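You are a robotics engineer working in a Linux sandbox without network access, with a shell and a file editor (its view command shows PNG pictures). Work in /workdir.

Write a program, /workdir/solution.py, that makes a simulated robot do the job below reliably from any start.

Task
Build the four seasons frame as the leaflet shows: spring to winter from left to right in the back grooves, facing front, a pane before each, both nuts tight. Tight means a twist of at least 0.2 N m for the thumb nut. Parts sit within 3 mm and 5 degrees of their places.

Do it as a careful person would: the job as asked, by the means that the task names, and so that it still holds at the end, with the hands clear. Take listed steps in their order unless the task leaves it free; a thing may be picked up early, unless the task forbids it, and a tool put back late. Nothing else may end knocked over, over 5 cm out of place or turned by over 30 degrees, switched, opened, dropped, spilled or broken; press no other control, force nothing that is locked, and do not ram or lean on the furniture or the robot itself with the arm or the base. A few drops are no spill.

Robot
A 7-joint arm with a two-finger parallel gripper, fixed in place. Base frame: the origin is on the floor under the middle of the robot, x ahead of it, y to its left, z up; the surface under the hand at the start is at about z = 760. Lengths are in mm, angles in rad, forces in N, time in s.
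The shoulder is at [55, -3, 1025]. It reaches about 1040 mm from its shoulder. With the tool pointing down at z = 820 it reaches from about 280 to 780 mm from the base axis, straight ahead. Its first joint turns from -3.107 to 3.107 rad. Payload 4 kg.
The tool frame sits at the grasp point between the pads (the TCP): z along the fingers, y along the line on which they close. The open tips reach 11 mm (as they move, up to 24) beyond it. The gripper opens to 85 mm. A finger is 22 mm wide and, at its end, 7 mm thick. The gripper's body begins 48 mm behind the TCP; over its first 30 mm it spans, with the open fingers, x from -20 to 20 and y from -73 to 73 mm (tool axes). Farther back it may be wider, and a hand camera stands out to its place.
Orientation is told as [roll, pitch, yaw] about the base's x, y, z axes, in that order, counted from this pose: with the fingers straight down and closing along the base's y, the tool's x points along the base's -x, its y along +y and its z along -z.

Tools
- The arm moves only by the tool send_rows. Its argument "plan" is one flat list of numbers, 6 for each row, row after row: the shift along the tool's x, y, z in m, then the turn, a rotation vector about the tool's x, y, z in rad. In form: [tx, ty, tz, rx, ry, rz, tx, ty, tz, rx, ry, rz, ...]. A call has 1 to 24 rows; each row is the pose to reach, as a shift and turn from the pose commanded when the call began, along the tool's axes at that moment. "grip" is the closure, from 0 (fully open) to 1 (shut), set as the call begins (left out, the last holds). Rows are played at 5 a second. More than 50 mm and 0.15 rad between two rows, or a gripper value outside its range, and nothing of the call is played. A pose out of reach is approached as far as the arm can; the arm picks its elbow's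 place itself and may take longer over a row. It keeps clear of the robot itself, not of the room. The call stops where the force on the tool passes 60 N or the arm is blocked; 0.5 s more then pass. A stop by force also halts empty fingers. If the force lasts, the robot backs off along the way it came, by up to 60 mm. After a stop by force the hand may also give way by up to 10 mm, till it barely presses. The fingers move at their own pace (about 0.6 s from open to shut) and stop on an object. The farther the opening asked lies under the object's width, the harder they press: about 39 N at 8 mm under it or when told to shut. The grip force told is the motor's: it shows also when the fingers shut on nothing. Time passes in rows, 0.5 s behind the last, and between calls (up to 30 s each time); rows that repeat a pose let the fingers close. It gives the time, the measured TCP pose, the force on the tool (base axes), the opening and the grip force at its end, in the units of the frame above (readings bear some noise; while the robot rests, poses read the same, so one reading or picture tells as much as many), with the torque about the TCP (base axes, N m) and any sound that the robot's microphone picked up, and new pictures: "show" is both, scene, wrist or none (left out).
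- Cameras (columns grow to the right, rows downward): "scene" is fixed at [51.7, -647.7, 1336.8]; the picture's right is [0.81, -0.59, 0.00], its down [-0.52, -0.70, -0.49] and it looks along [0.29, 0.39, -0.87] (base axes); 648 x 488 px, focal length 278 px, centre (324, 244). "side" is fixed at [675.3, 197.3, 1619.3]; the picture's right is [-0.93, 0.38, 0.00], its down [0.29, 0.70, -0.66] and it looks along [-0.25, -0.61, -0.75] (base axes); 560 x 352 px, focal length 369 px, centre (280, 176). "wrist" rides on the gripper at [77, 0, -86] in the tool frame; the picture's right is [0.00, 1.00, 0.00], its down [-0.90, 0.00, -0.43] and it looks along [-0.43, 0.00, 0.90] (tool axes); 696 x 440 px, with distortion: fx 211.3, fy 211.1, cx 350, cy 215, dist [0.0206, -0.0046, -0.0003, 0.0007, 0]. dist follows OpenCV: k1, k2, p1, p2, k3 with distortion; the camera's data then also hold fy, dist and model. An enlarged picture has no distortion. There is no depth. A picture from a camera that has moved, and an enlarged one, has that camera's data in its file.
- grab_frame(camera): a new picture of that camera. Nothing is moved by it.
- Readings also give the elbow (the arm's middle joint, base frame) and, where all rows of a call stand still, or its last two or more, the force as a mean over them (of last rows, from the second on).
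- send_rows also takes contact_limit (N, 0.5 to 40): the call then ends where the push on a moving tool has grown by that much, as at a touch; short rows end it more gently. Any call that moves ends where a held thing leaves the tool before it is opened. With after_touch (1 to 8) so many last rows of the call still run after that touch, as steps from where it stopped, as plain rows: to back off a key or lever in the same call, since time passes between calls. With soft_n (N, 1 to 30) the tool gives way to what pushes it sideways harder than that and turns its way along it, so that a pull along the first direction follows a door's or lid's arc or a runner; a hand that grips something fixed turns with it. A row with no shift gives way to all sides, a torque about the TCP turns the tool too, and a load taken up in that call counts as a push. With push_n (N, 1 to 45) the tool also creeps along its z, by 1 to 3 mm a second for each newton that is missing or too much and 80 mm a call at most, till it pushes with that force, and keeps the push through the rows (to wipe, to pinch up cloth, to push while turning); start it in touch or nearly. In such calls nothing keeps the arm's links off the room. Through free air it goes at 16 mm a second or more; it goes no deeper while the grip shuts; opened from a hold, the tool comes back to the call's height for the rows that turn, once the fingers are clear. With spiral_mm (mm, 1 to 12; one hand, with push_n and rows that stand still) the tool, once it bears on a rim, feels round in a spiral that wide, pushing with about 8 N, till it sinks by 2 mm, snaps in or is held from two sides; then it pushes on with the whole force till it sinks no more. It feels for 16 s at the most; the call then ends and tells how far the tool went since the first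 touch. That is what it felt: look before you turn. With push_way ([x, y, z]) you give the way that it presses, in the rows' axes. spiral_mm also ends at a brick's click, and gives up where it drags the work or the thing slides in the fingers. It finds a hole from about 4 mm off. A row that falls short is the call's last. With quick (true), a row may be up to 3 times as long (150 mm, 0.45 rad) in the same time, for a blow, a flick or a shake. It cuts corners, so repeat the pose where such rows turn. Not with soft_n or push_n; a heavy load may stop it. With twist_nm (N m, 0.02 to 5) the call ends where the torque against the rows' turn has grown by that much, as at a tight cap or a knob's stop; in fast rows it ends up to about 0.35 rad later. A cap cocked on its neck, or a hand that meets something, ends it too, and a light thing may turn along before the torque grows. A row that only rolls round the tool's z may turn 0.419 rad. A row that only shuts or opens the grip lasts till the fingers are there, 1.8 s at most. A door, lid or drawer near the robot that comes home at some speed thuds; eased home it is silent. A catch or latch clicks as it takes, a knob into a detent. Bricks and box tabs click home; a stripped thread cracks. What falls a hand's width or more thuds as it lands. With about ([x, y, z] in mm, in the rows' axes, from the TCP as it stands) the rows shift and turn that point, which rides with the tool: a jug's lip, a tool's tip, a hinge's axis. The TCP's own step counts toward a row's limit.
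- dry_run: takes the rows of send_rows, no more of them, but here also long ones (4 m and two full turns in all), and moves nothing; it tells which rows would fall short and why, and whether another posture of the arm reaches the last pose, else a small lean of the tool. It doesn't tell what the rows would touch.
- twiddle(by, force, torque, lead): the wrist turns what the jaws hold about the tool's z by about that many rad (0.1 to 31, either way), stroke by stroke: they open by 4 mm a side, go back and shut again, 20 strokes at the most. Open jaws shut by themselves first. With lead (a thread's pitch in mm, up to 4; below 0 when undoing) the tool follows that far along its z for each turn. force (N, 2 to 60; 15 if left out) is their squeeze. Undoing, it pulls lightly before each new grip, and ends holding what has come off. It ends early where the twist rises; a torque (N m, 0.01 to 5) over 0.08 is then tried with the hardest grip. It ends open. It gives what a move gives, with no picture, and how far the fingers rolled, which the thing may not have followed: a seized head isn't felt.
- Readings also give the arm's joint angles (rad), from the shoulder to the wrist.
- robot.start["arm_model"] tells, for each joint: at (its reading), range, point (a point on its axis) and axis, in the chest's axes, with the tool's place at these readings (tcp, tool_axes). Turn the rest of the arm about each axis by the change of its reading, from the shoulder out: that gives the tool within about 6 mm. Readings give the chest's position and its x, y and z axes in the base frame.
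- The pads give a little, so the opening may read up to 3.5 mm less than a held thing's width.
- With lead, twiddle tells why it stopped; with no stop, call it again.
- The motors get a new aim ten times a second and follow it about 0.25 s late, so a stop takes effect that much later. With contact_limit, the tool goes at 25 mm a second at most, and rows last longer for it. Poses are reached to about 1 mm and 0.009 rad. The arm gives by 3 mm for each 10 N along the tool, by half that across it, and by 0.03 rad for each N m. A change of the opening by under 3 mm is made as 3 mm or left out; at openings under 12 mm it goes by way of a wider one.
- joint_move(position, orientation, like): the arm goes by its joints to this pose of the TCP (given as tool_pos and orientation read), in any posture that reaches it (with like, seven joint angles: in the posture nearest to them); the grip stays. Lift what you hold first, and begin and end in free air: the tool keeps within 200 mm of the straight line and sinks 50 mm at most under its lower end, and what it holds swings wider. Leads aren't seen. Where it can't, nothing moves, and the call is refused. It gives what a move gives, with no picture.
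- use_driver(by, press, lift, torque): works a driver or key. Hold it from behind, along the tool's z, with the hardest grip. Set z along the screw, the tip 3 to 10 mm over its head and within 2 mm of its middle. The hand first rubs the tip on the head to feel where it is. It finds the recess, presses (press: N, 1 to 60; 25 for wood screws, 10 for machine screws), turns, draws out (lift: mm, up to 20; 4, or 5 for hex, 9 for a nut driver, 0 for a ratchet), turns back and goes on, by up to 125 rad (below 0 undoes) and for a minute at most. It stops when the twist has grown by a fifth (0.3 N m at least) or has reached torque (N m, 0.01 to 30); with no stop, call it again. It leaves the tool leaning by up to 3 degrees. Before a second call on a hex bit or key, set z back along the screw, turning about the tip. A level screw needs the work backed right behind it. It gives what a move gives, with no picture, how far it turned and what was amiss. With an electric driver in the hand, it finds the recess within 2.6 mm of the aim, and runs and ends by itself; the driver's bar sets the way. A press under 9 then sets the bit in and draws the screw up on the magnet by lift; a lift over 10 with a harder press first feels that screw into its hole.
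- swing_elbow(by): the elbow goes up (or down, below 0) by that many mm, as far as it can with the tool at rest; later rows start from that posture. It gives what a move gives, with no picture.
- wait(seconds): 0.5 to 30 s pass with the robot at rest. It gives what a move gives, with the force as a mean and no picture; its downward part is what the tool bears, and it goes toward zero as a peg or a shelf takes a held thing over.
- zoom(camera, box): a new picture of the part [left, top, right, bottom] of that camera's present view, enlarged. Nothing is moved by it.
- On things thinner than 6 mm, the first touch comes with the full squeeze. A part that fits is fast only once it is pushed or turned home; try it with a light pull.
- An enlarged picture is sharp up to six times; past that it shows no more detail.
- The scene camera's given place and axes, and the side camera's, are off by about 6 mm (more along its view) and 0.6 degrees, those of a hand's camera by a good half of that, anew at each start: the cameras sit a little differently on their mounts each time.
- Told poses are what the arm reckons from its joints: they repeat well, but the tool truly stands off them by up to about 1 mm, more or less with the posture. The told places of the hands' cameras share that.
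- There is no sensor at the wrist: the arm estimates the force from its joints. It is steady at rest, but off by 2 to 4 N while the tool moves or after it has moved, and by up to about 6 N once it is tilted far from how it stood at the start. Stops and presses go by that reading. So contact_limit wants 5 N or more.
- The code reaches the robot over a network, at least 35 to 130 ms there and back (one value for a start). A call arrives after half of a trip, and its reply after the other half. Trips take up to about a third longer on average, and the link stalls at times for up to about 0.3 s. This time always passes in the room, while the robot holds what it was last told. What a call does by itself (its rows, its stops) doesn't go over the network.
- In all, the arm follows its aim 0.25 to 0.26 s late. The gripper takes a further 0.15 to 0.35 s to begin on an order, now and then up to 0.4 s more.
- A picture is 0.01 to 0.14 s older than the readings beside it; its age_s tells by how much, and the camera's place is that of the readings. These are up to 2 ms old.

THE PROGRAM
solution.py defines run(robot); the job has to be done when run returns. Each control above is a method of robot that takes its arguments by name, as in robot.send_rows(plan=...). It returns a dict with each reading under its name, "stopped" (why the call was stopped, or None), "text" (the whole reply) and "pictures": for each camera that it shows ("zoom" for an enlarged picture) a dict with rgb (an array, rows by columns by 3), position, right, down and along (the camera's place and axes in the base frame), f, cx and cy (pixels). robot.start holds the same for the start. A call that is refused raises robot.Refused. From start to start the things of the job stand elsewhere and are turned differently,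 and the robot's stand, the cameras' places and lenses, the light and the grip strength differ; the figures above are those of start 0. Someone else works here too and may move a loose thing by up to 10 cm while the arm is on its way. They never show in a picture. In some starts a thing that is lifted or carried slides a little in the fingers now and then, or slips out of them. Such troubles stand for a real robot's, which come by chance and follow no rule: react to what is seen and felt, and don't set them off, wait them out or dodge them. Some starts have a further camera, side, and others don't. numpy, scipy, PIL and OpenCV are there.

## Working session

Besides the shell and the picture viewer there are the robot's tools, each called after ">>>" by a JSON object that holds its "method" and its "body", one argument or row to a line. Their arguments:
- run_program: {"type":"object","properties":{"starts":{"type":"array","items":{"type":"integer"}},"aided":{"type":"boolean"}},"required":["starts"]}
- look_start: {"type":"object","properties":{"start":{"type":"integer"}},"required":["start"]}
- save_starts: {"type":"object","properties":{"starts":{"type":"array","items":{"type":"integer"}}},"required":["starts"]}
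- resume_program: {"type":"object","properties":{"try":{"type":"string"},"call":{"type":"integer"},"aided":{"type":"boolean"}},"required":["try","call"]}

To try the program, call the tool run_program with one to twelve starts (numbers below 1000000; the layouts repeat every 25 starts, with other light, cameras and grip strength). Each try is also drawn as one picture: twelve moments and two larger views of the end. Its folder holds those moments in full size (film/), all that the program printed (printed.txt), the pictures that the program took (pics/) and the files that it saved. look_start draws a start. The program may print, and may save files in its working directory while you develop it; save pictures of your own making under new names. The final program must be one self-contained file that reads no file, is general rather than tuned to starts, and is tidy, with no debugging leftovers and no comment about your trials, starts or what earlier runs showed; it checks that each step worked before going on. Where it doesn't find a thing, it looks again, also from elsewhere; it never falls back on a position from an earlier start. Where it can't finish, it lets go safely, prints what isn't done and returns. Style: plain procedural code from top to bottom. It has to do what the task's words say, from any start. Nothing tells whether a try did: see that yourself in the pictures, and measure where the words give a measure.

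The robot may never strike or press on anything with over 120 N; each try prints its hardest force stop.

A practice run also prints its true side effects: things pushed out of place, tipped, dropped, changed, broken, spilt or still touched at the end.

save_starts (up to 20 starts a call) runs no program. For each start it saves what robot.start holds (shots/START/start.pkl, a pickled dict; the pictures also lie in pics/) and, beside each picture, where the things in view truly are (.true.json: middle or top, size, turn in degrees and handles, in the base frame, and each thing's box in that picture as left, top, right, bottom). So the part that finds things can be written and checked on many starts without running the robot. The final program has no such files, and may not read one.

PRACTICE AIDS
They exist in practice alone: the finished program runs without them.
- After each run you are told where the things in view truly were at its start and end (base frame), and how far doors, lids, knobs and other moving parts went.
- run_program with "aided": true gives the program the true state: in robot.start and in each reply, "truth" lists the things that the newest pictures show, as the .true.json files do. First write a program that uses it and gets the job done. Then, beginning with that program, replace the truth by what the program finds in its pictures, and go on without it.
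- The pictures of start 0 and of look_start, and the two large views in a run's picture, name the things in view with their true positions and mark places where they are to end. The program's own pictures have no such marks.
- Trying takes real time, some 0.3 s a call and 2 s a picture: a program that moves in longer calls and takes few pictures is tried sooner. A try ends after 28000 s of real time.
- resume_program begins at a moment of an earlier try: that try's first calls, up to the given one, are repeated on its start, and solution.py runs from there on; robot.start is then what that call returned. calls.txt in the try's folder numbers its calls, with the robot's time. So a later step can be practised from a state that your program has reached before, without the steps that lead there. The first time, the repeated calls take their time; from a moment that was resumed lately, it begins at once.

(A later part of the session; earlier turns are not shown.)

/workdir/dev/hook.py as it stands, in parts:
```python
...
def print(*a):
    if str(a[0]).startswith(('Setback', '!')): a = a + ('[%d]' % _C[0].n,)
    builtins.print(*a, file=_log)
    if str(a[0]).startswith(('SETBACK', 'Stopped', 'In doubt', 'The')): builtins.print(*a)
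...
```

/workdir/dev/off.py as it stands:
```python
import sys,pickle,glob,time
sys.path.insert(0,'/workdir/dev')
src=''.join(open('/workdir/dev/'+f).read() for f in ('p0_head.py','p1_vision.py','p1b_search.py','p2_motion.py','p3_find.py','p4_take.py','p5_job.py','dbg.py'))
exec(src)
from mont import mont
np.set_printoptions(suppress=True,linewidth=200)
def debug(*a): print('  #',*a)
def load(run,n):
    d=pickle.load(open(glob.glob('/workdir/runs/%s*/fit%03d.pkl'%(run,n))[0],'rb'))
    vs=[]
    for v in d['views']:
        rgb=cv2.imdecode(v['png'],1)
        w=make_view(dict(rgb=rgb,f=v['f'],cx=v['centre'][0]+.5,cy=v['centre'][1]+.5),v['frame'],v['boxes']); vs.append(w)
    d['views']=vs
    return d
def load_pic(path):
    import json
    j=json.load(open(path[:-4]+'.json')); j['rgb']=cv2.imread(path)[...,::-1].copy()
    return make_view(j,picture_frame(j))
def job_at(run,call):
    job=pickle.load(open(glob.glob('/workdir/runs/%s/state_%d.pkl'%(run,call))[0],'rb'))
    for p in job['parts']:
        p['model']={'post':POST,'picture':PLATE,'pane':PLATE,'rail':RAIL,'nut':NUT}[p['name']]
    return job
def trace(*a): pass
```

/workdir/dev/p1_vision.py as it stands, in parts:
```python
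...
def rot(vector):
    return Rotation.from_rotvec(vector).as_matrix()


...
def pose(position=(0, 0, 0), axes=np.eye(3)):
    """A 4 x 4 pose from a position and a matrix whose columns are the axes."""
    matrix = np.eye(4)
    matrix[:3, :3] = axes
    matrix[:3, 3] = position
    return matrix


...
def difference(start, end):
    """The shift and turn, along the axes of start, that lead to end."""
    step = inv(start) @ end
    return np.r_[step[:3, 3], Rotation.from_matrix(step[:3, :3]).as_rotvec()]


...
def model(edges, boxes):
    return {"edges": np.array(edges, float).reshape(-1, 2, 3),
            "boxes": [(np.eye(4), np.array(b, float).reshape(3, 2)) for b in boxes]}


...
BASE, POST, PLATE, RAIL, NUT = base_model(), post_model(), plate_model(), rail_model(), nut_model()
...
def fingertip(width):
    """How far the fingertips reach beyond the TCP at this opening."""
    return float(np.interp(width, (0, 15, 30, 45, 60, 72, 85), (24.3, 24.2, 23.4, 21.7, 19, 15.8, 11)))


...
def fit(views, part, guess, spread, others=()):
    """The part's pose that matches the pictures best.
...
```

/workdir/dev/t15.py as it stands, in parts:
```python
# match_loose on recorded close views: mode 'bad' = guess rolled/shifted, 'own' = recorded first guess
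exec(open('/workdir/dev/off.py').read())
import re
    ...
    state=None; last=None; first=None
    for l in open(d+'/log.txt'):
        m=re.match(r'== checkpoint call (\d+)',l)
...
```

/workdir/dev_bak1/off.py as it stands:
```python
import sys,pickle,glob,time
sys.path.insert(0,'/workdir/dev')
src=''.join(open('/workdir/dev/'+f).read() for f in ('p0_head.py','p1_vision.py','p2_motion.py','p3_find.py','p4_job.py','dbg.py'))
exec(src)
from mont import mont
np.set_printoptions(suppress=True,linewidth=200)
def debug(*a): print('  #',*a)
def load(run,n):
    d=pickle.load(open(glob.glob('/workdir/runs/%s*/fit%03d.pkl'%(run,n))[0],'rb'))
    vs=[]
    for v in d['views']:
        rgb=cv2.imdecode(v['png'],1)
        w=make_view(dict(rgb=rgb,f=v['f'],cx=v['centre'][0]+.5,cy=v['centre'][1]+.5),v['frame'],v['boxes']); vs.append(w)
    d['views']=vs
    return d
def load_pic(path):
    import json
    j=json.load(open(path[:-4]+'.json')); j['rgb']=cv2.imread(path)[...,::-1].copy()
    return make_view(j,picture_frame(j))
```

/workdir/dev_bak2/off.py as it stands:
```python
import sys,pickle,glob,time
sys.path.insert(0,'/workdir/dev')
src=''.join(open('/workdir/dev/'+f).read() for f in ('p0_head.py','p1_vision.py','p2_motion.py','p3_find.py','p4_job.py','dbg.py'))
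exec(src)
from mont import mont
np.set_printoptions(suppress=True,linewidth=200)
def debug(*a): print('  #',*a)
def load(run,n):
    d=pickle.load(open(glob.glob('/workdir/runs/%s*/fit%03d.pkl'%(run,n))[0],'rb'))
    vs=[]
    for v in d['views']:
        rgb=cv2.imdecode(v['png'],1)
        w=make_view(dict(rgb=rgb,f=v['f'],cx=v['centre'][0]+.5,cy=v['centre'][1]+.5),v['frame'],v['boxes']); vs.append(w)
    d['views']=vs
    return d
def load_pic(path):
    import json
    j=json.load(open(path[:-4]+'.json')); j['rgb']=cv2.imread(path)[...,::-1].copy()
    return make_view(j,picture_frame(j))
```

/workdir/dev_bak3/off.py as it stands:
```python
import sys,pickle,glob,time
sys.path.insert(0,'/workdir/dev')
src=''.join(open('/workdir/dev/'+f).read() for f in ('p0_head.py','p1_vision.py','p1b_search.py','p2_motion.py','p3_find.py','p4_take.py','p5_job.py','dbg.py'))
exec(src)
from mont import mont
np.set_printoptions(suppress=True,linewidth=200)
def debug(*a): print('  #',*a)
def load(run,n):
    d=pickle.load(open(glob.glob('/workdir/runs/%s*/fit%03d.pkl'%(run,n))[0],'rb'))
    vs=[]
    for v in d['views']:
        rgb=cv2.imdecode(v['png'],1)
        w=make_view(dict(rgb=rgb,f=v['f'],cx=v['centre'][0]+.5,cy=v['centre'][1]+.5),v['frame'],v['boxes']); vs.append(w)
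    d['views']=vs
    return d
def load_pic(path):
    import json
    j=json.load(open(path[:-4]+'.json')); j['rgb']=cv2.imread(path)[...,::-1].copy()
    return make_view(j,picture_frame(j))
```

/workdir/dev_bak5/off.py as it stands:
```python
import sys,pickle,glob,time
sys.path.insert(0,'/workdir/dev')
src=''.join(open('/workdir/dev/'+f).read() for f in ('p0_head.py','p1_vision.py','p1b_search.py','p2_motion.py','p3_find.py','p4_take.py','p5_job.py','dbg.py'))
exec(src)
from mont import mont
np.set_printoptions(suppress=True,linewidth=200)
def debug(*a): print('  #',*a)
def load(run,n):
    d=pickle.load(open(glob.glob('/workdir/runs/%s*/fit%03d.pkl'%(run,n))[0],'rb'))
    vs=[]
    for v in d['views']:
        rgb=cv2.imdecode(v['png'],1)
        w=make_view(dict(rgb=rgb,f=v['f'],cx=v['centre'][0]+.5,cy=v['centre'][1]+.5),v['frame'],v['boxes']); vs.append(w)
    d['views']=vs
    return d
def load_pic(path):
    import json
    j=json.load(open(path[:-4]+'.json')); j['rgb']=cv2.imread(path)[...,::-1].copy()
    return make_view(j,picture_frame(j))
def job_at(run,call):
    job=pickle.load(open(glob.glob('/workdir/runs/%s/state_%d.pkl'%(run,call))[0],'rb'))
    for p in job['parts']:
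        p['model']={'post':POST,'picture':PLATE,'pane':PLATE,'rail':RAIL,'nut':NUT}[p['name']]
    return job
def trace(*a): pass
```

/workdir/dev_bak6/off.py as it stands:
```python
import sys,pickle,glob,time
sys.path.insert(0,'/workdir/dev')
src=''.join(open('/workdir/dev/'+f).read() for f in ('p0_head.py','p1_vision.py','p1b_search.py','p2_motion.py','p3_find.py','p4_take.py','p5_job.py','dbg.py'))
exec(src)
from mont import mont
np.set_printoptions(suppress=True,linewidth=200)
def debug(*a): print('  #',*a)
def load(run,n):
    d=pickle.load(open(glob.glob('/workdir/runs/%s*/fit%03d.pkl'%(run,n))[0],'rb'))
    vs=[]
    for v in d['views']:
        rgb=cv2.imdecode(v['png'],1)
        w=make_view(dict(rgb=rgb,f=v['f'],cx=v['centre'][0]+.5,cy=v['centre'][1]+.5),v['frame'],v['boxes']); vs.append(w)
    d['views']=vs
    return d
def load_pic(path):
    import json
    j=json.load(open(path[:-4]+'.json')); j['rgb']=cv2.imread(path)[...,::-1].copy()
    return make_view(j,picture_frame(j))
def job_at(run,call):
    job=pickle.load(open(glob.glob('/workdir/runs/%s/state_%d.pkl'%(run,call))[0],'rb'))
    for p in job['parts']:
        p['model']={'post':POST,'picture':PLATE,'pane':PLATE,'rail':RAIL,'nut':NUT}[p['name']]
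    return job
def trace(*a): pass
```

```bash
cd /workdir; cat dev/p2_motion.py dev/dbg.py dev/hook.py dev/resume.py dev/noscrew.py
```

```text
# ---------------------------------------------------------------- moving and looking
# "job" is one dict that holds the robot, its latest readings and all that has been found.

def note(job, reply):
    """Keeps the readings of a reply, and makes sure that what the fingers held is still in them."""
    axes = Rotation.from_euler("xyz", reply["orientation"]).as_matrix() @ TOOL_DOWN
    job.update(tool=pose(reply["tool_pos"], axes), width=reply["width"], joints=reply["joint angles"])
    if job["held"] is not None and (job["width"] < job["hold width"] - 2.2 or "left the tool" in str(reply["stopped"])):
        job["part"]["last seen"] = job["tool"] @ job["held"]
        job["held"] = None
        raise Setback("a %s slipped out of the fingers" % job["part"]["name"])
    return reply


def closure(width):
    """The grip value that opens the fingers to this width."""
    return float(np.clip(1 - width / 85.0, 0, 1))


def tool_pose(position, azimuth, pitch=0.0):
    """Fingers down, camera on the side of the azimuth; pitch swings the fingers to that side."""
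    return pose(position, rot_z(azimuth + np.pi) @ TOOL_DOWN @ rot([0, pitch, 0]))


def raised(frame, height):
    return pose((0, 0, height)) @ frame


def wrap(angle):
    return (angle + np.pi) % (2 * np.pi) - np.pi


def bearing(frame):
    return np.arctan2(frame[1, 3], frame[0, 3])


def arm_span(job, tools):
    """The line from the shoulder to the wrist, for one tool pose or for many."""
    tools = np.asarray(tools)
    return tools[..., :3, 3] - WRIST_TO_TCP * tools[..., :3, 2] - job["shoulder"]


def postures(job, tools):
    """For each tool pose, the joint angles that reach it with the elbow straight up."""
    arm = arm_span(job, tools)
    span, azimuth = np.linalg.norm(arm, axis=1), np.arctan2(arm[:, 1], arm[:, 0])
    elbow = np.arccos(np.clip((span ** 2 - UPPER_ARM ** 2 - FOREARM ** 2) / (2 * UPPER_ARM * FOREARM), -1, 1))
    shoulder = np.arccos(arm[:, 2] / span) - np.arctan2(FOREARM * np.sin(elbow), UPPER_ARM + FOREARM * np.cos(elbow))
    forearm = Rotation.from_euler("ZY", np.c_[azimuth, shoulder + elbow]).as_matrix()
    wrist = forearm.transpose(0, 2, 1) @ np.asarray(tools)[:, :3, :3]
    return np.c_[azimuth, shoulder, 0 * span, elbow, -np.arctan2(wrist[:, 1, 2], wrist[:, 0, 2]),
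                 np.arccos(np.clip(wrist[:, 2, 2], -1, 1)), np.arctan2(wrist[:, 2, 1], wrist[:, 2, 0])]


def posture_pose(job, angles):
    """The tool pose that such joint angles give."""
    upper_arm = pose(job["shoulder"], rot_z(angles[0]) @ rot((0, angles[1], 0))) @ pose((0, 0, UPPER_ARM))
    forearm = upper_arm @ pose(axes=rot((0, angles[3], 0))) @ pose((0, 0, FOREARM))
    wrist = rot_z(-angles[4]) @ rot((0, angles[5], 0)) @ rot_z(np.pi - angles[6])
    return forearm @ pose(axes=wrist) @ pose((0, 0, WRIST_TO_TCP))


def workable(job, tools, reach=EASY_REACH):
    """Which tool poses the arm can take with ease."""
    span, wrist = np.linalg.norm(arm_span(job, tools), axis=1), np.abs(postures(job, tools)[:, 4:])
    limits = np.where(wrist[:, 1:2] < STRAIGHT_WRIST_LIMITS[1], STRAIGHT_WRIST_LIMITS, WRIST_LIMITS)
    return (span > NEAR_REACH) & (span < reach) & np.all(wrist < limits, axis=1)


def within_reach(job, tools):
    """One tool pose or many, shifted toward or away from the robot as far as is needed to reach them."""
    arm = arm_span(job, tools)
    level = np.linalg.norm(arm[..., :2], axis=-1, keepdims=True)
    near, far = (np.sqrt(np.maximum(reach ** 2 - arm[..., 2:] ** 2, 0)) for reach in (NEAR_REACH + 1, EASY_REACH - 1))
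    moved = np.array(tools, float)
    moved[..., :2, 3] += arm[..., :2] * (np.clip(level, near, far) / level - 1)
    return moved


def follow(job, poses, stride=40.0, **options):
    """Moves the tool along straight lines through the poses. Tells whether it got through."""
    path, start = [], job["aim"]
    for end in poses:
        step = difference(start, end)
        count = max(1, int(np.ceil(max(np.linalg.norm(step[:3]) / stride, np.linalg.norm(step[3:]) / 0.13))))
        path += [shifted(start, step * (k + 1) / count) for k in range(count)]
        start = end
    for first in range(0, len(path), 24):
        rows = [difference(job["aim"], p) * (1e-3, 1e-3, 1e-3, 1, 1, 1) for p in path[first:first + 24]]
        reply = note(job, job["robot"].send_rows(plan=np.ravel(rows).tolist(), **options))
        job["aim"] = path[first:first + 24][-1]
        if reply["stopped"]:
            job["aim"] = job["tool"]
            return False
    return True


def glide(job, poses, stride=40.0, **options):
    """A move through free air, which ends at rest."""
    for way in (list(poses) + [poses[-1]], [poses[-1]] * 4):
        if not follow(job, way, stride, **options):
            raise Setback("the arm was stopped on its way")
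        miss = difference(job["aim"], job["tool"])
        job["aim"] = shifted(job["aim"], 0.3 * miss)
        if np.linalg.norm(miss[:3]) < 6:
            return
        debug('short', miss.round(2), job['joints'])
    raise Setback("the arm did not reach its pose")


def lowest_point(job, tool):
    """The height of the lowest point of the hand and what it holds, at this tool pose."""
    balls = hand_balls(job["width"])
    lowest = np.min(apply(tool, balls[:, :3])[:, 2] - balls[:, 3])
    if job["held"] is not None:
        lowest = min(lowest, corners(job["part"]["model"], tool @ job["held"])[:, 2].min())
    return lowest


def clear_above(job, tool):
    """The pose, raised until the hand and what it holds are above all things of the kit."""
    return within_reach(job, raised(tool, max(0, CARRY_Z - lowest_point(job, tool))))


def untwist(job):
    """Brings an arm whose joints have wandered back to its usual posture, high above the table."""
    tool = within_reach(job, raised(clear_above(job, job["aim"]), 60))
    glide(job, [clear_above(job, job["aim"]), tool])
    angles = Rotation.from_matrix(tool[:3, :3] @ TOOL_DOWN).as_euler("xyz")
    try:
        note(job, job["robot"].joint_move(position=tool[:3, 3].tolist(), orientation=angles.tolist(),
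                                          like=postures(job, [tool])[0].tolist()))
    except job["robot"].Refused as refusal:
        print("The arm keeps its posture:", refusal)


def travel(job, goal, **options):
    """Up to a safe height, across on the way that the arm's joints take, and down to the goal."""
    if abs(job["joints"][2]) > 0.9:
        debug('untwist', job["joints"], job['reply']['time'])
        untwist(job)
    start, end = clear_above(job, job["aim"]), clear_above(job, goal)
    first, last = postures(job, [start, end])
    first[6] = job["joints"][6] + wrap(first[6] - job["joints"][6])
    between = np.linspace(first, last, 2 + int(np.abs(last - first).max() / 0.5))[1:-1]
    glide(job, [start] + [clear_above(job, posture_pose(job, angles)) for angles in between] + [end, goal], **options)


def align(job, goal, point):
    """Brings a point that rides with the tool over the place that it has at the goal pose."""
    glide(job, [goal], 15)
    for _ in range(2):
        miss = apply(job["tool"], point) - apply(goal, point)
        if np.linalg.norm(miss[:2]) < 0.6:
            break
        job["aim"] = pose(miss) @ goal
        follow(job, [goal, goal])


def set_opening(job, width):
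    """Opens or shuts the fingers where they are, and tells the opening that results."""
    note(job, job["robot"].send_rows(plan=[0.0] * 6, grip=closure(width)))
    return job["width"]


def release(job, width):
    """Lets go of what the fingers hold."""
    job["part"]["last seen"] = job["tool"] @ job["held"]
    job["held"] = None
    set_opening(job, width)


def touch(job, depth):
    """Lowers the tool until what it holds bears on something. Tells whether it did within depth."""
    floor = job["aim"][2, 3] - depth
    while not follow(job, [raised(job["aim"], floor - job["aim"][2, 3])], 1.5, contact_limit=6):
        start = job["tool"][2, 3]
        follow(job, [raised(job["aim"], -2)] * 2)
        if job["tool"][2, 3] > start - 1.1:
            return True
    return False


def picture_frame(picture):
    axes = np.array([picture["right"], picture["down"], picture["along"]], float).T
    return pose(picture["position"], Rotation.from_matrix(axes).as_matrix())


def look(job, points=None, margin=12):
    """A view from the hand's camera, enlarged as far as it still shows these points."""
    lens = job["lens"]
    size = np.array(lens["rgb"].shape[1::-1], float)
    centre, half = size / 2, size / 2
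    if points is not None:
        eye = {"frame": job["tool"] @ job["mount"] @ job["correction"], "f": lens["f"],
               "centre": np.array([lens["cx"], lens["cy"]])}
        pixels = np.clip(project(eye, points), 0, size)
        low, high = pixels.min(0) - margin, pixels.max(0) + margin
        half = size / 2 * np.clip(np.max((high - low) / size), 1 / 6, 1)
        centre = np.clip((low + high) / 2, half, size - half)
    box = np.r_[centre - half, centre + half].tolist()
    picture = job["robot"].zoom(camera="wrist", box=box)["pictures"]["zoom"]
    return make_view(picture, picture_frame(picture) @ job["correction"], hand_boxes(job["tool"], job["width"]))


def in_hand(job, view):
    """The view with all its poses counted from the tool."""
    back = inv(job["tool"])
    return dict(view, frame=back @ view["frame"], boxes=[(back @ f, limits) for f, limits in view["boxes"]])


def corners(part, frame):
    return apply(frame, part["edges"].reshape(-1, 3))


def camera_pose(job, eye, azimuth, pitch=0.0):
    """The tool pose that puts the hand's camera at eye, or nearer to the robot if that is too far."""
    tool = tool_pose(eye, azimuth, pitch)
    tool[:3, 3] -= tool[:3, :3] @ job["mount"][:3, 3]
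    return within_reach(job, tool)


def look_around(job, points, eyes, height):
    """Views of some points from above. Each eye tells its offset from their middle (outward, leftward) and a pitch."""
    middle = np.mean(points, axis=0)
    azimuth = np.arctan2(middle[1], middle[0])
    views = []
    for outward, leftward, pitch in eyes:
        eye = np.r_[middle[:2], TABLE_Z] + rot_z(azimuth) @ (outward, leftward, height)
        travel(job, camera_pose(job, eye, azimuth, pitch), grip=0.0)
        views.append(look(job, points))
    return views
def draw(view, part, res, i=0, guess=None):
    im=view['rgb'].copy()
    if 'pieces' not in res: return im
    p=res['pieces']; m=p['view']==i
    uv=project(view,apply(res['frame'],p['points'][m])); n=p['normal'][m]; s=res['support'][m]/p['weight'][m]
    for u,nn,ss in zip(uv,n,s):
        t=np.array([nn[1],-nn[0]])*4
        cv2.line(im,tuple(np.rint((u-t)*16).astype(int)),tuple(np.rint((u+t)*16).astype(int)),(0,255,0) if ss>.3 else (255,0,0),1,cv2.LINE_AA,4)
    return im
def told(pic):
    A=np.array([pic['right'],pic['down'],pic['along']],float).T
    return pose(pic['position'],Rotation.from_matrix(A).as_matrix())
def edge_resid(views,part,res):
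    p=res['pieces']; out={}
    for k in range(len(p['edge'])):
        if res['support'][k]<.15: continue
        v=views[p['view'][k]]
        r=(res['matches'][k]-project(v,apply(res['frame'],p['points'][k])))@p['normal'][k]
        out.setdefault(p['edge'][k],[]).append((r,p['jacobian'][k,:3]))
    for e,l in sorted(out.items()):
        J=np.array([x[1] for x in l]); r=np.array([x[0] for x in l])
        d=np.linalg.solve(J.T@J+np.eye(3)*.5,J.T@r)
        print(part['edges'][e].round(1).tolist(),len(l),d.round(2))


# ---- development hooks
import pickle, sys, time, builtins
_log = open('log.txt', 'w', buffering=1)
def print(*a):
    if str(a[0]).startswith(('Setback', '!')): a = a + ('[%d]' % _C[0].n,)
    builtins.print(*a, file=_log)
    if str(a[0]).startswith(('SETBACK', 'Stopped', 'In doubt', 'The')): builtins.print(*a)
def truth_nut(job, stud):
    T = job['robot'].grab_frame(camera='wrist').get('truth') or []
    return [(t['centre'], t['yaw']) for t in T if t['name'] == 'thumb nut' and np.linalg.norm(np.array(t['centre']) - stud[:3, 3]) < 20]
np.set_printoptions(suppress=True, linewidth=200)
_C = []; _fit = fit; _n = [0]; _LOG = []
def fit(views, part, guess, spread, others=()):
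    r = _fit(views, part, guess, spread, others)
    _n[0] += 1
    who = sys._getframe(1).f_code.co_name
    if who in ('match_nut', '<genexpr>', 'match'):
        _n[0] -= 1
        return r
    return report(who, views, part, guess, spread, others, r)
_match_nut = match_nut
def match_nut(job, views, centre):
    slack = 3
    t = time.process_time()
    r = _match_nut(job, views, centre)
    _n[0] += 1
    report('match_nut %.1fs %s' % (time.process_time() - t, r is not None), views, NUT, pose(centre), slack, (), _fit(views, NUT, pose(centre) if r is None else r, [.01]*3+[0]*3))
    return r
def report(who, views, part, guess, spread, others, r):
    print('  fit%03d %s q=%.2f n=%d' % (_n[0], who, r['quality'], r['count']), r['frame'][:3, 3].round(1), 'yaw %.1f lean %.1f' % (np.degrees(heading(r['frame'])), np.degrees(lean(r['frame']))), 'd', (difference(guess, r['frame'])*[1,1,1,57.3,57.3,57.3]).round(1))
    for i, v in enumerate(views):
        cv2.imwrite('fit%03d_%d.jpg' % (_n[0], i), draw(v, part, r, i)[..., ::-1], [cv2.IMWRITE_JPEG_QUALITY, 85])
    pickle.dump(dict(views=[dict({k: x for k, x in v.items() if k not in ('features', 'rgb')}, png=cv2.imencode('.png', v['rgb'])[1]) for v in views], part=part, guess=guess, spread=spread, others=others, frame=r['frame']), open('fit%03d.pkl' % _n[0], 'wb'))
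    return r
_note = note
def note(job, reply):
    job['reply'] = reply
    for line in reply['text'].split('\n'):
        if not line.startswith(('time', 'tool_pos', 'orient', 'ft_f', 'mean f', 'wrist_t', 'width', 'grasp_f', 'joint', 'elbow', 'chest')):
            print('  [%.0f s, call %d] %s' % (reply['time'], getattr(job['robot'], 'n', 0), line[:140]))
    return _note(job, reply)
def trace(job, tag, frame=None):
    print('  %s t=%.0f' % (tag, job['reply']['time']), '' if frame is None else (difference(np.eye(4), frame)*[1,1,1,57.3,57.3,57.3]).round(1), 'F', job['reply']['ft_force'], 'w', job['width'])
class Counted:
    def __init__(self, robot, n=0):
        _C[:] = [self]; self._r = robot; self.n = n; self.start = robot.start; self.Refused = robot.Refused; self.last = robot.start
    def __getattr__(self, name):
        f = getattr(self._r, name)
        def g(**k):
            self.last = f(**k)
            self.n += 1
            return self.last
        return g
def checkpoint(job):
    n = job['robot'].n
    lens = dict(job['lens'], rgb=job['lens']['rgb'].shape)
    pickle.dump(dict({k: v for k, v in job.items() if k not in ('robot', 'reply')}, lens=lens, n=n, fits=_n[0]), open('state_%d.pkl' % n, 'wb'))
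    print('== checkpoint call', n, 't', job['reply']['time'], ''.join(p['state'][0] for p in job['parts']))
def truth_in(job, part, frame):
    T = job['robot'].last.get('truth')
    if not T: return None
    T = T['things'] if isinstance(T, dict) else T
    c = apply(frame, part['model']['boxes'][-1][1].mean(1)); T = [t for t in T if 'board' not in t['name']] or T
    if part['name'] == 'post': c = apply(frame, (0, 0, 51))
    if part['name'] == 'nut': c = nut_middle(frame)
    t = min(T, key=lambda t: np.linalg.norm(np.array(t['centre']) - c))
    return t['name'], (frame[:3, :3].T @ (np.array(t['centre']) - c)).round(1), t['yaw'], t['tilt']
_run = run
def run(robot):
    if 'RESUME' in globals():
        import base64
        job = pickle.loads(base64.b64decode(RESUME))
        job['robot'] = Counted(robot, job['n']); _n[0] = job['fits']
        job['lens']['rgb'] = np.zeros(job['lens']['rgb'], np.uint8)
        job['reply'] = robot.start
        return guarded(globals().get('experiment', build), job, job['robot'])
    c = Counted(robot)
    return guarded(_run, c, c)
def guarded(f, arg, c):
    try:
        f(arg)
        print('ALL DONE')
    except Setback as e:
        import traceback
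        print('SETBACK at call', c.n, e, [fr.name for fr in traceback.extract_tb(e.__traceback__)])
        for cam in ('wrist', 'scene'):
            r = c.grab_frame(camera=cam)
def debug(*a):
    print('  #', *a)
import sys,glob,base64,subprocess,os
run=glob.glob('/workdir/runs/%s*'%sys.argv[1])[0]
subprocess.run(['bash','/workdir/dev/build.sh']+sys.argv[3:],check=True)
d=open(run+'/state_%s.pkl'%sys.argv[2],'rb').read()
open('/workdir/solution.py','a').write('\nRESUME = %r\n'%base64.b64encode(d))
print(os.path.basename(run),sys.argv[2])


def twiddle(job, angle, torque, **options):
    set_opening(job, 40)
def screw_down(job, part, stopped):
    glide(job, [raised(job["aim"], 50)], grip=closure(44))
    return True
```

```bash
cd /workdir; cat > /tmp/q.py <<'EOF'
exec(open('/workdir/dev/off.py').read())
import re
END=model([((55,y,9.3),(138,y,9.3)) for y in (-14,14)]+[((140,-13,9.3),(140,13,9.3))],[])
S=(3,.4,2,.006,.02,.002)
for d in sorted(glob.glob('runs/028_*'))+sorted(glob.glob('runs/027_*')):
    L=open(d+'/log.txt').read().split('\n'); k=0
    for i,l in enumerate(L):
        m=re.search(r'fit(\d+) lay_rail',l)
        if m and k<3:
            k+=1
            D=load(d[5:],int(m[1])); pads=pose((0,0,fingertip(28)-8)); V=D['views']
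            G=[pads@pose((0,0,s2),rot((0,s,0)))@inv(pads)@D['guess'] for s in (-.2,0,.2) for s2 in (0,8)]
            F=[fit(V,END,fit(V,END,g,(5,.6,4,.002,.08,.002))['frame'],(2,.5,2,.002,.03,.002)) for g in G]; f=max(F,key=evidence)
            a=fit(V,RAIL,D['guess'],S); b=fit(V,RAIL,f['frame'],S)
            sh=lambda f:'%s q%.2f n%d'%((difference(D['guess'],f['frame'])*[1,1,1,57.3,57.3,57.3]).round(1)[[0,2,4]],f['quality'],f['count'])
            print(d[-3:],m[1],sh(a),'|',sh(f),'|',sh(b),re.sub(' +',' ',L[i+1][29:])[:70])
EOF
python3 /tmp/q.py
```

```text
300 075 [ 1.4 -1.4  0.7] q0.90 n34 | [ 1.3 -3.  -0.7] q0.83 n38 | [ 1.2 -3.6 -0.7] q0.95 n34 [-0.7, 0. , 1.4]), -135.0, 0)
301 072 [ 1.  -0.7  0.6] q0.85 n34 | [ 0.8 -1.3 -0.3] q0.80 n38 | [ 1.  -1.2  0.3] q0.84 n34 [-1.7, 0. , 0.7]), -135.0, 0)
302 074 [ 0.5 -2.   0.4] q0.90 n35 | [ 0.5 -3.5 -0.9] q0.74 n38 | [ 0.6 -3.5 -0.4] q0.90 n35 [-0.7, 0.6, 1.8]), -135.0, 0)
303 072 [-0.1 -0.   0.5] q0.91 n35 | [-0.2 -0.9 -0.4] q0.81 n40 | [-0.1 -0.9  0.1] q0.95 n35 [-0.8, -0.2, 0.3]), -135.0, 1)
304 072 [ 0.6 -0.7  0.5] q0.85 n34 | [ 0.4 -1.1 -0.2] q0.76 n40 | [ 0.6 -1.1  0.3] q0.89 n34 [0.1, 0.4, 0.9]), -135.0, 0)
305 072 [ 0.3 -0.7  0.7] q0.97 n35 | [ 0.3 -0.3  0.5] q0.85 n40 | [ 0.3 -0.6  0.8] q0.98 n35 [-0.9, -0.2, 1.2]), -135.0, 0)
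305 138 [-0.1  0.1  1. ] q0.95 n35 | [-0.1  2.3  1.7] q0.81 n40 | [-0.2  1.8  1.9] q0.98 n34 [-0.3, -0.2, 0.6]), 45.0, 0)
305 204 [ 0.2 -0.2  0.9] q0.96 n35 | [0.2 0.9 1.1] q0.83 n40 | [0.2 0.4 1.3] q0.97 n34 [-0.5, -0.2, 0.2]), -134.0, 0)
306 072 [ 0.3 -1.6  0.4] q0.85 n34 | [ 0.8 -3.4 -0.9] q0.81 n38 | [ 0.8 -3.4 -0.4] q0.93 n34 [-0.1, -0.2, 1.6]), -134.0, 0)
307 128 [ 0.9 -0.6  0.6] q0.87 n34 | [ 0.8 -0.7 -0. ] q0.79 n40 | [ 0.9 -0.8  0.5] q0.90 n34 [-1.2, 0.3, 1.8]), -135.0, 1)
308 130 [ 0.3 -0.1  1. ] q0.83 n34 | [0.4 4.7 3. ] q0.74 n40 | [0.3 4.2 3. ] q0.88 n34 [-0. , -0.7, 1.4]), -135.0, 0)
308 132 [-0.5 -1.8  1.6] q0.62 n34 | [-2.1  5.3  1.6] q0.67 n40 | [-2.3  4.8  1.7] q0.64 n34 [0.9, 0.2, 6.1]), -136.0, 4)
308 198 [-0.5 -0.5  0.6] q0.89 n34 | [-0.4 -2.7 -0.9] q0.79 n40 | [-0.4 -2.6 -0.4] q0.97 n34 [-0.4, -0.2, 0.9]), 45.0, 0)
309 072 [ 0.   1.3 -1.2] q0.45 n35 | [  3.8 -17.8 -12.8] q0.89 n42 | [  3.9 -18.1 -12.5] q0.97 n38 [ 1.5, -0.6, -18. ]), -135.0, 13)
309 074 [ 0.2 -1.9 -0.1] q0.63 n35 | [  1.9 -16.6  -7.2] q0.87 n39 | [  2.  -16.7  -6.7] q0.99 n35 [ -0. , -0.7, -13.6]), -136.0, 7)
309 076 [ 0.  -6.4  1.9] q0.73 n36 | [  0.1 -10.8  -0.7] q0.84 n36 | [  0.2 -11.2  -0.4] q0.90 n36 [-0.4, -1.2, -3.7]), -136.0, 5)
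310 072 [ 0.6  0.2 -0.9] q0.86 n35 | [ 0.6 -0.2 -1.6] q0.81 n41 | [ 0.6 -0.6 -1.4] q0.96 n35 [-0.2, -0. , -3.9]), -135.0, 4)
311 077 [ 1.4 -0.6  0.4] q0.94 n34 | [ 1.4 -0.6  0. ] q0.83 n40 | [ 1.5 -0.9  0.3] q0.97 n34 [-0.6, 0.6, 0.7]), -135.0, 0)
109 185 [ 0.3 -1.6  0.9] q1.01 n35 | [ 0.3 -1.7  0.4] q0.88 n40 | [ 0.3 -1.9  0.8] q1.04 n35 [-0.2, 0.4, 0. ]), 45.0, 0)
110 237 [-0.3  0.   0.6] q0.87 n47 | [-0.  -1.3 -0.6] q0.86 n42 | [-0.4 -2.1 -0.6] q0.85 n47 [ 0.9, -0.5, 0.2]), -135.0, 1)
230 206 [-0.2 -0.5  0.5] q0.99 n35 | [0.2 0.2 0.4] q0.90 n41 | [-0.2 -0.3  0.6] q1.01 n35 [ 0.1, -0.1, 0.6]), -135.0, 0)
231 414 [ 0.2 -1.1  0.4] q0.96 n35 | [ 0.1 -2.  -0.7] q0.82 n41 | [ 0.2 -2.  -0.1] q0.96 n35 [ 0.2, -0.1, 2.5]), -135.0, 180)
232 163 [ 0.3 -1.1  0.6] q0.87 n35 | [ 0.2 -1.4 -0. ] q0.79 n40 | [ 0.3 -1.7  0.3] q0.89 n35 [-0. , 0.8, 1.8]), -135.0, 0)
233 260 [-0.1 -1.   0.7] q0.99 n35 | [-0.1 -1.1  0.2] q0.85 n40 | [-0.1 -1.2  0.6] q0.99 n35 [ 0.1, -0.4, 1.1]), 45.0, 180)
235 223 [-0.7 -1.   0.4] q0.95 n35 | [-0.8 -1.7 -0.5] q0.83 n40 | [-0.7 -1.8 -0. ] q0.95 n35 [-0.3, -0.7, 0.8]), -136.0, 0)
236 165 [-1.  -1.3  1.6] q0.96 n34 | [-0.9 -0.3  1.7] q0.83 n38 | [-0.9 -0.5  2.1] q0.99 n35 [-0.2, 0.1, 3.3]), 44.0, 2)
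237 243 [ 0.5 -1.9  0.7] q0.89 n37 | [ 0.5 -2.8 -0.1] q0.83 n41 | [ 0.6 -3.3  0.1] q0.95 n37 [-0.2, 0. , 1. ]), -134.0, 180)
```

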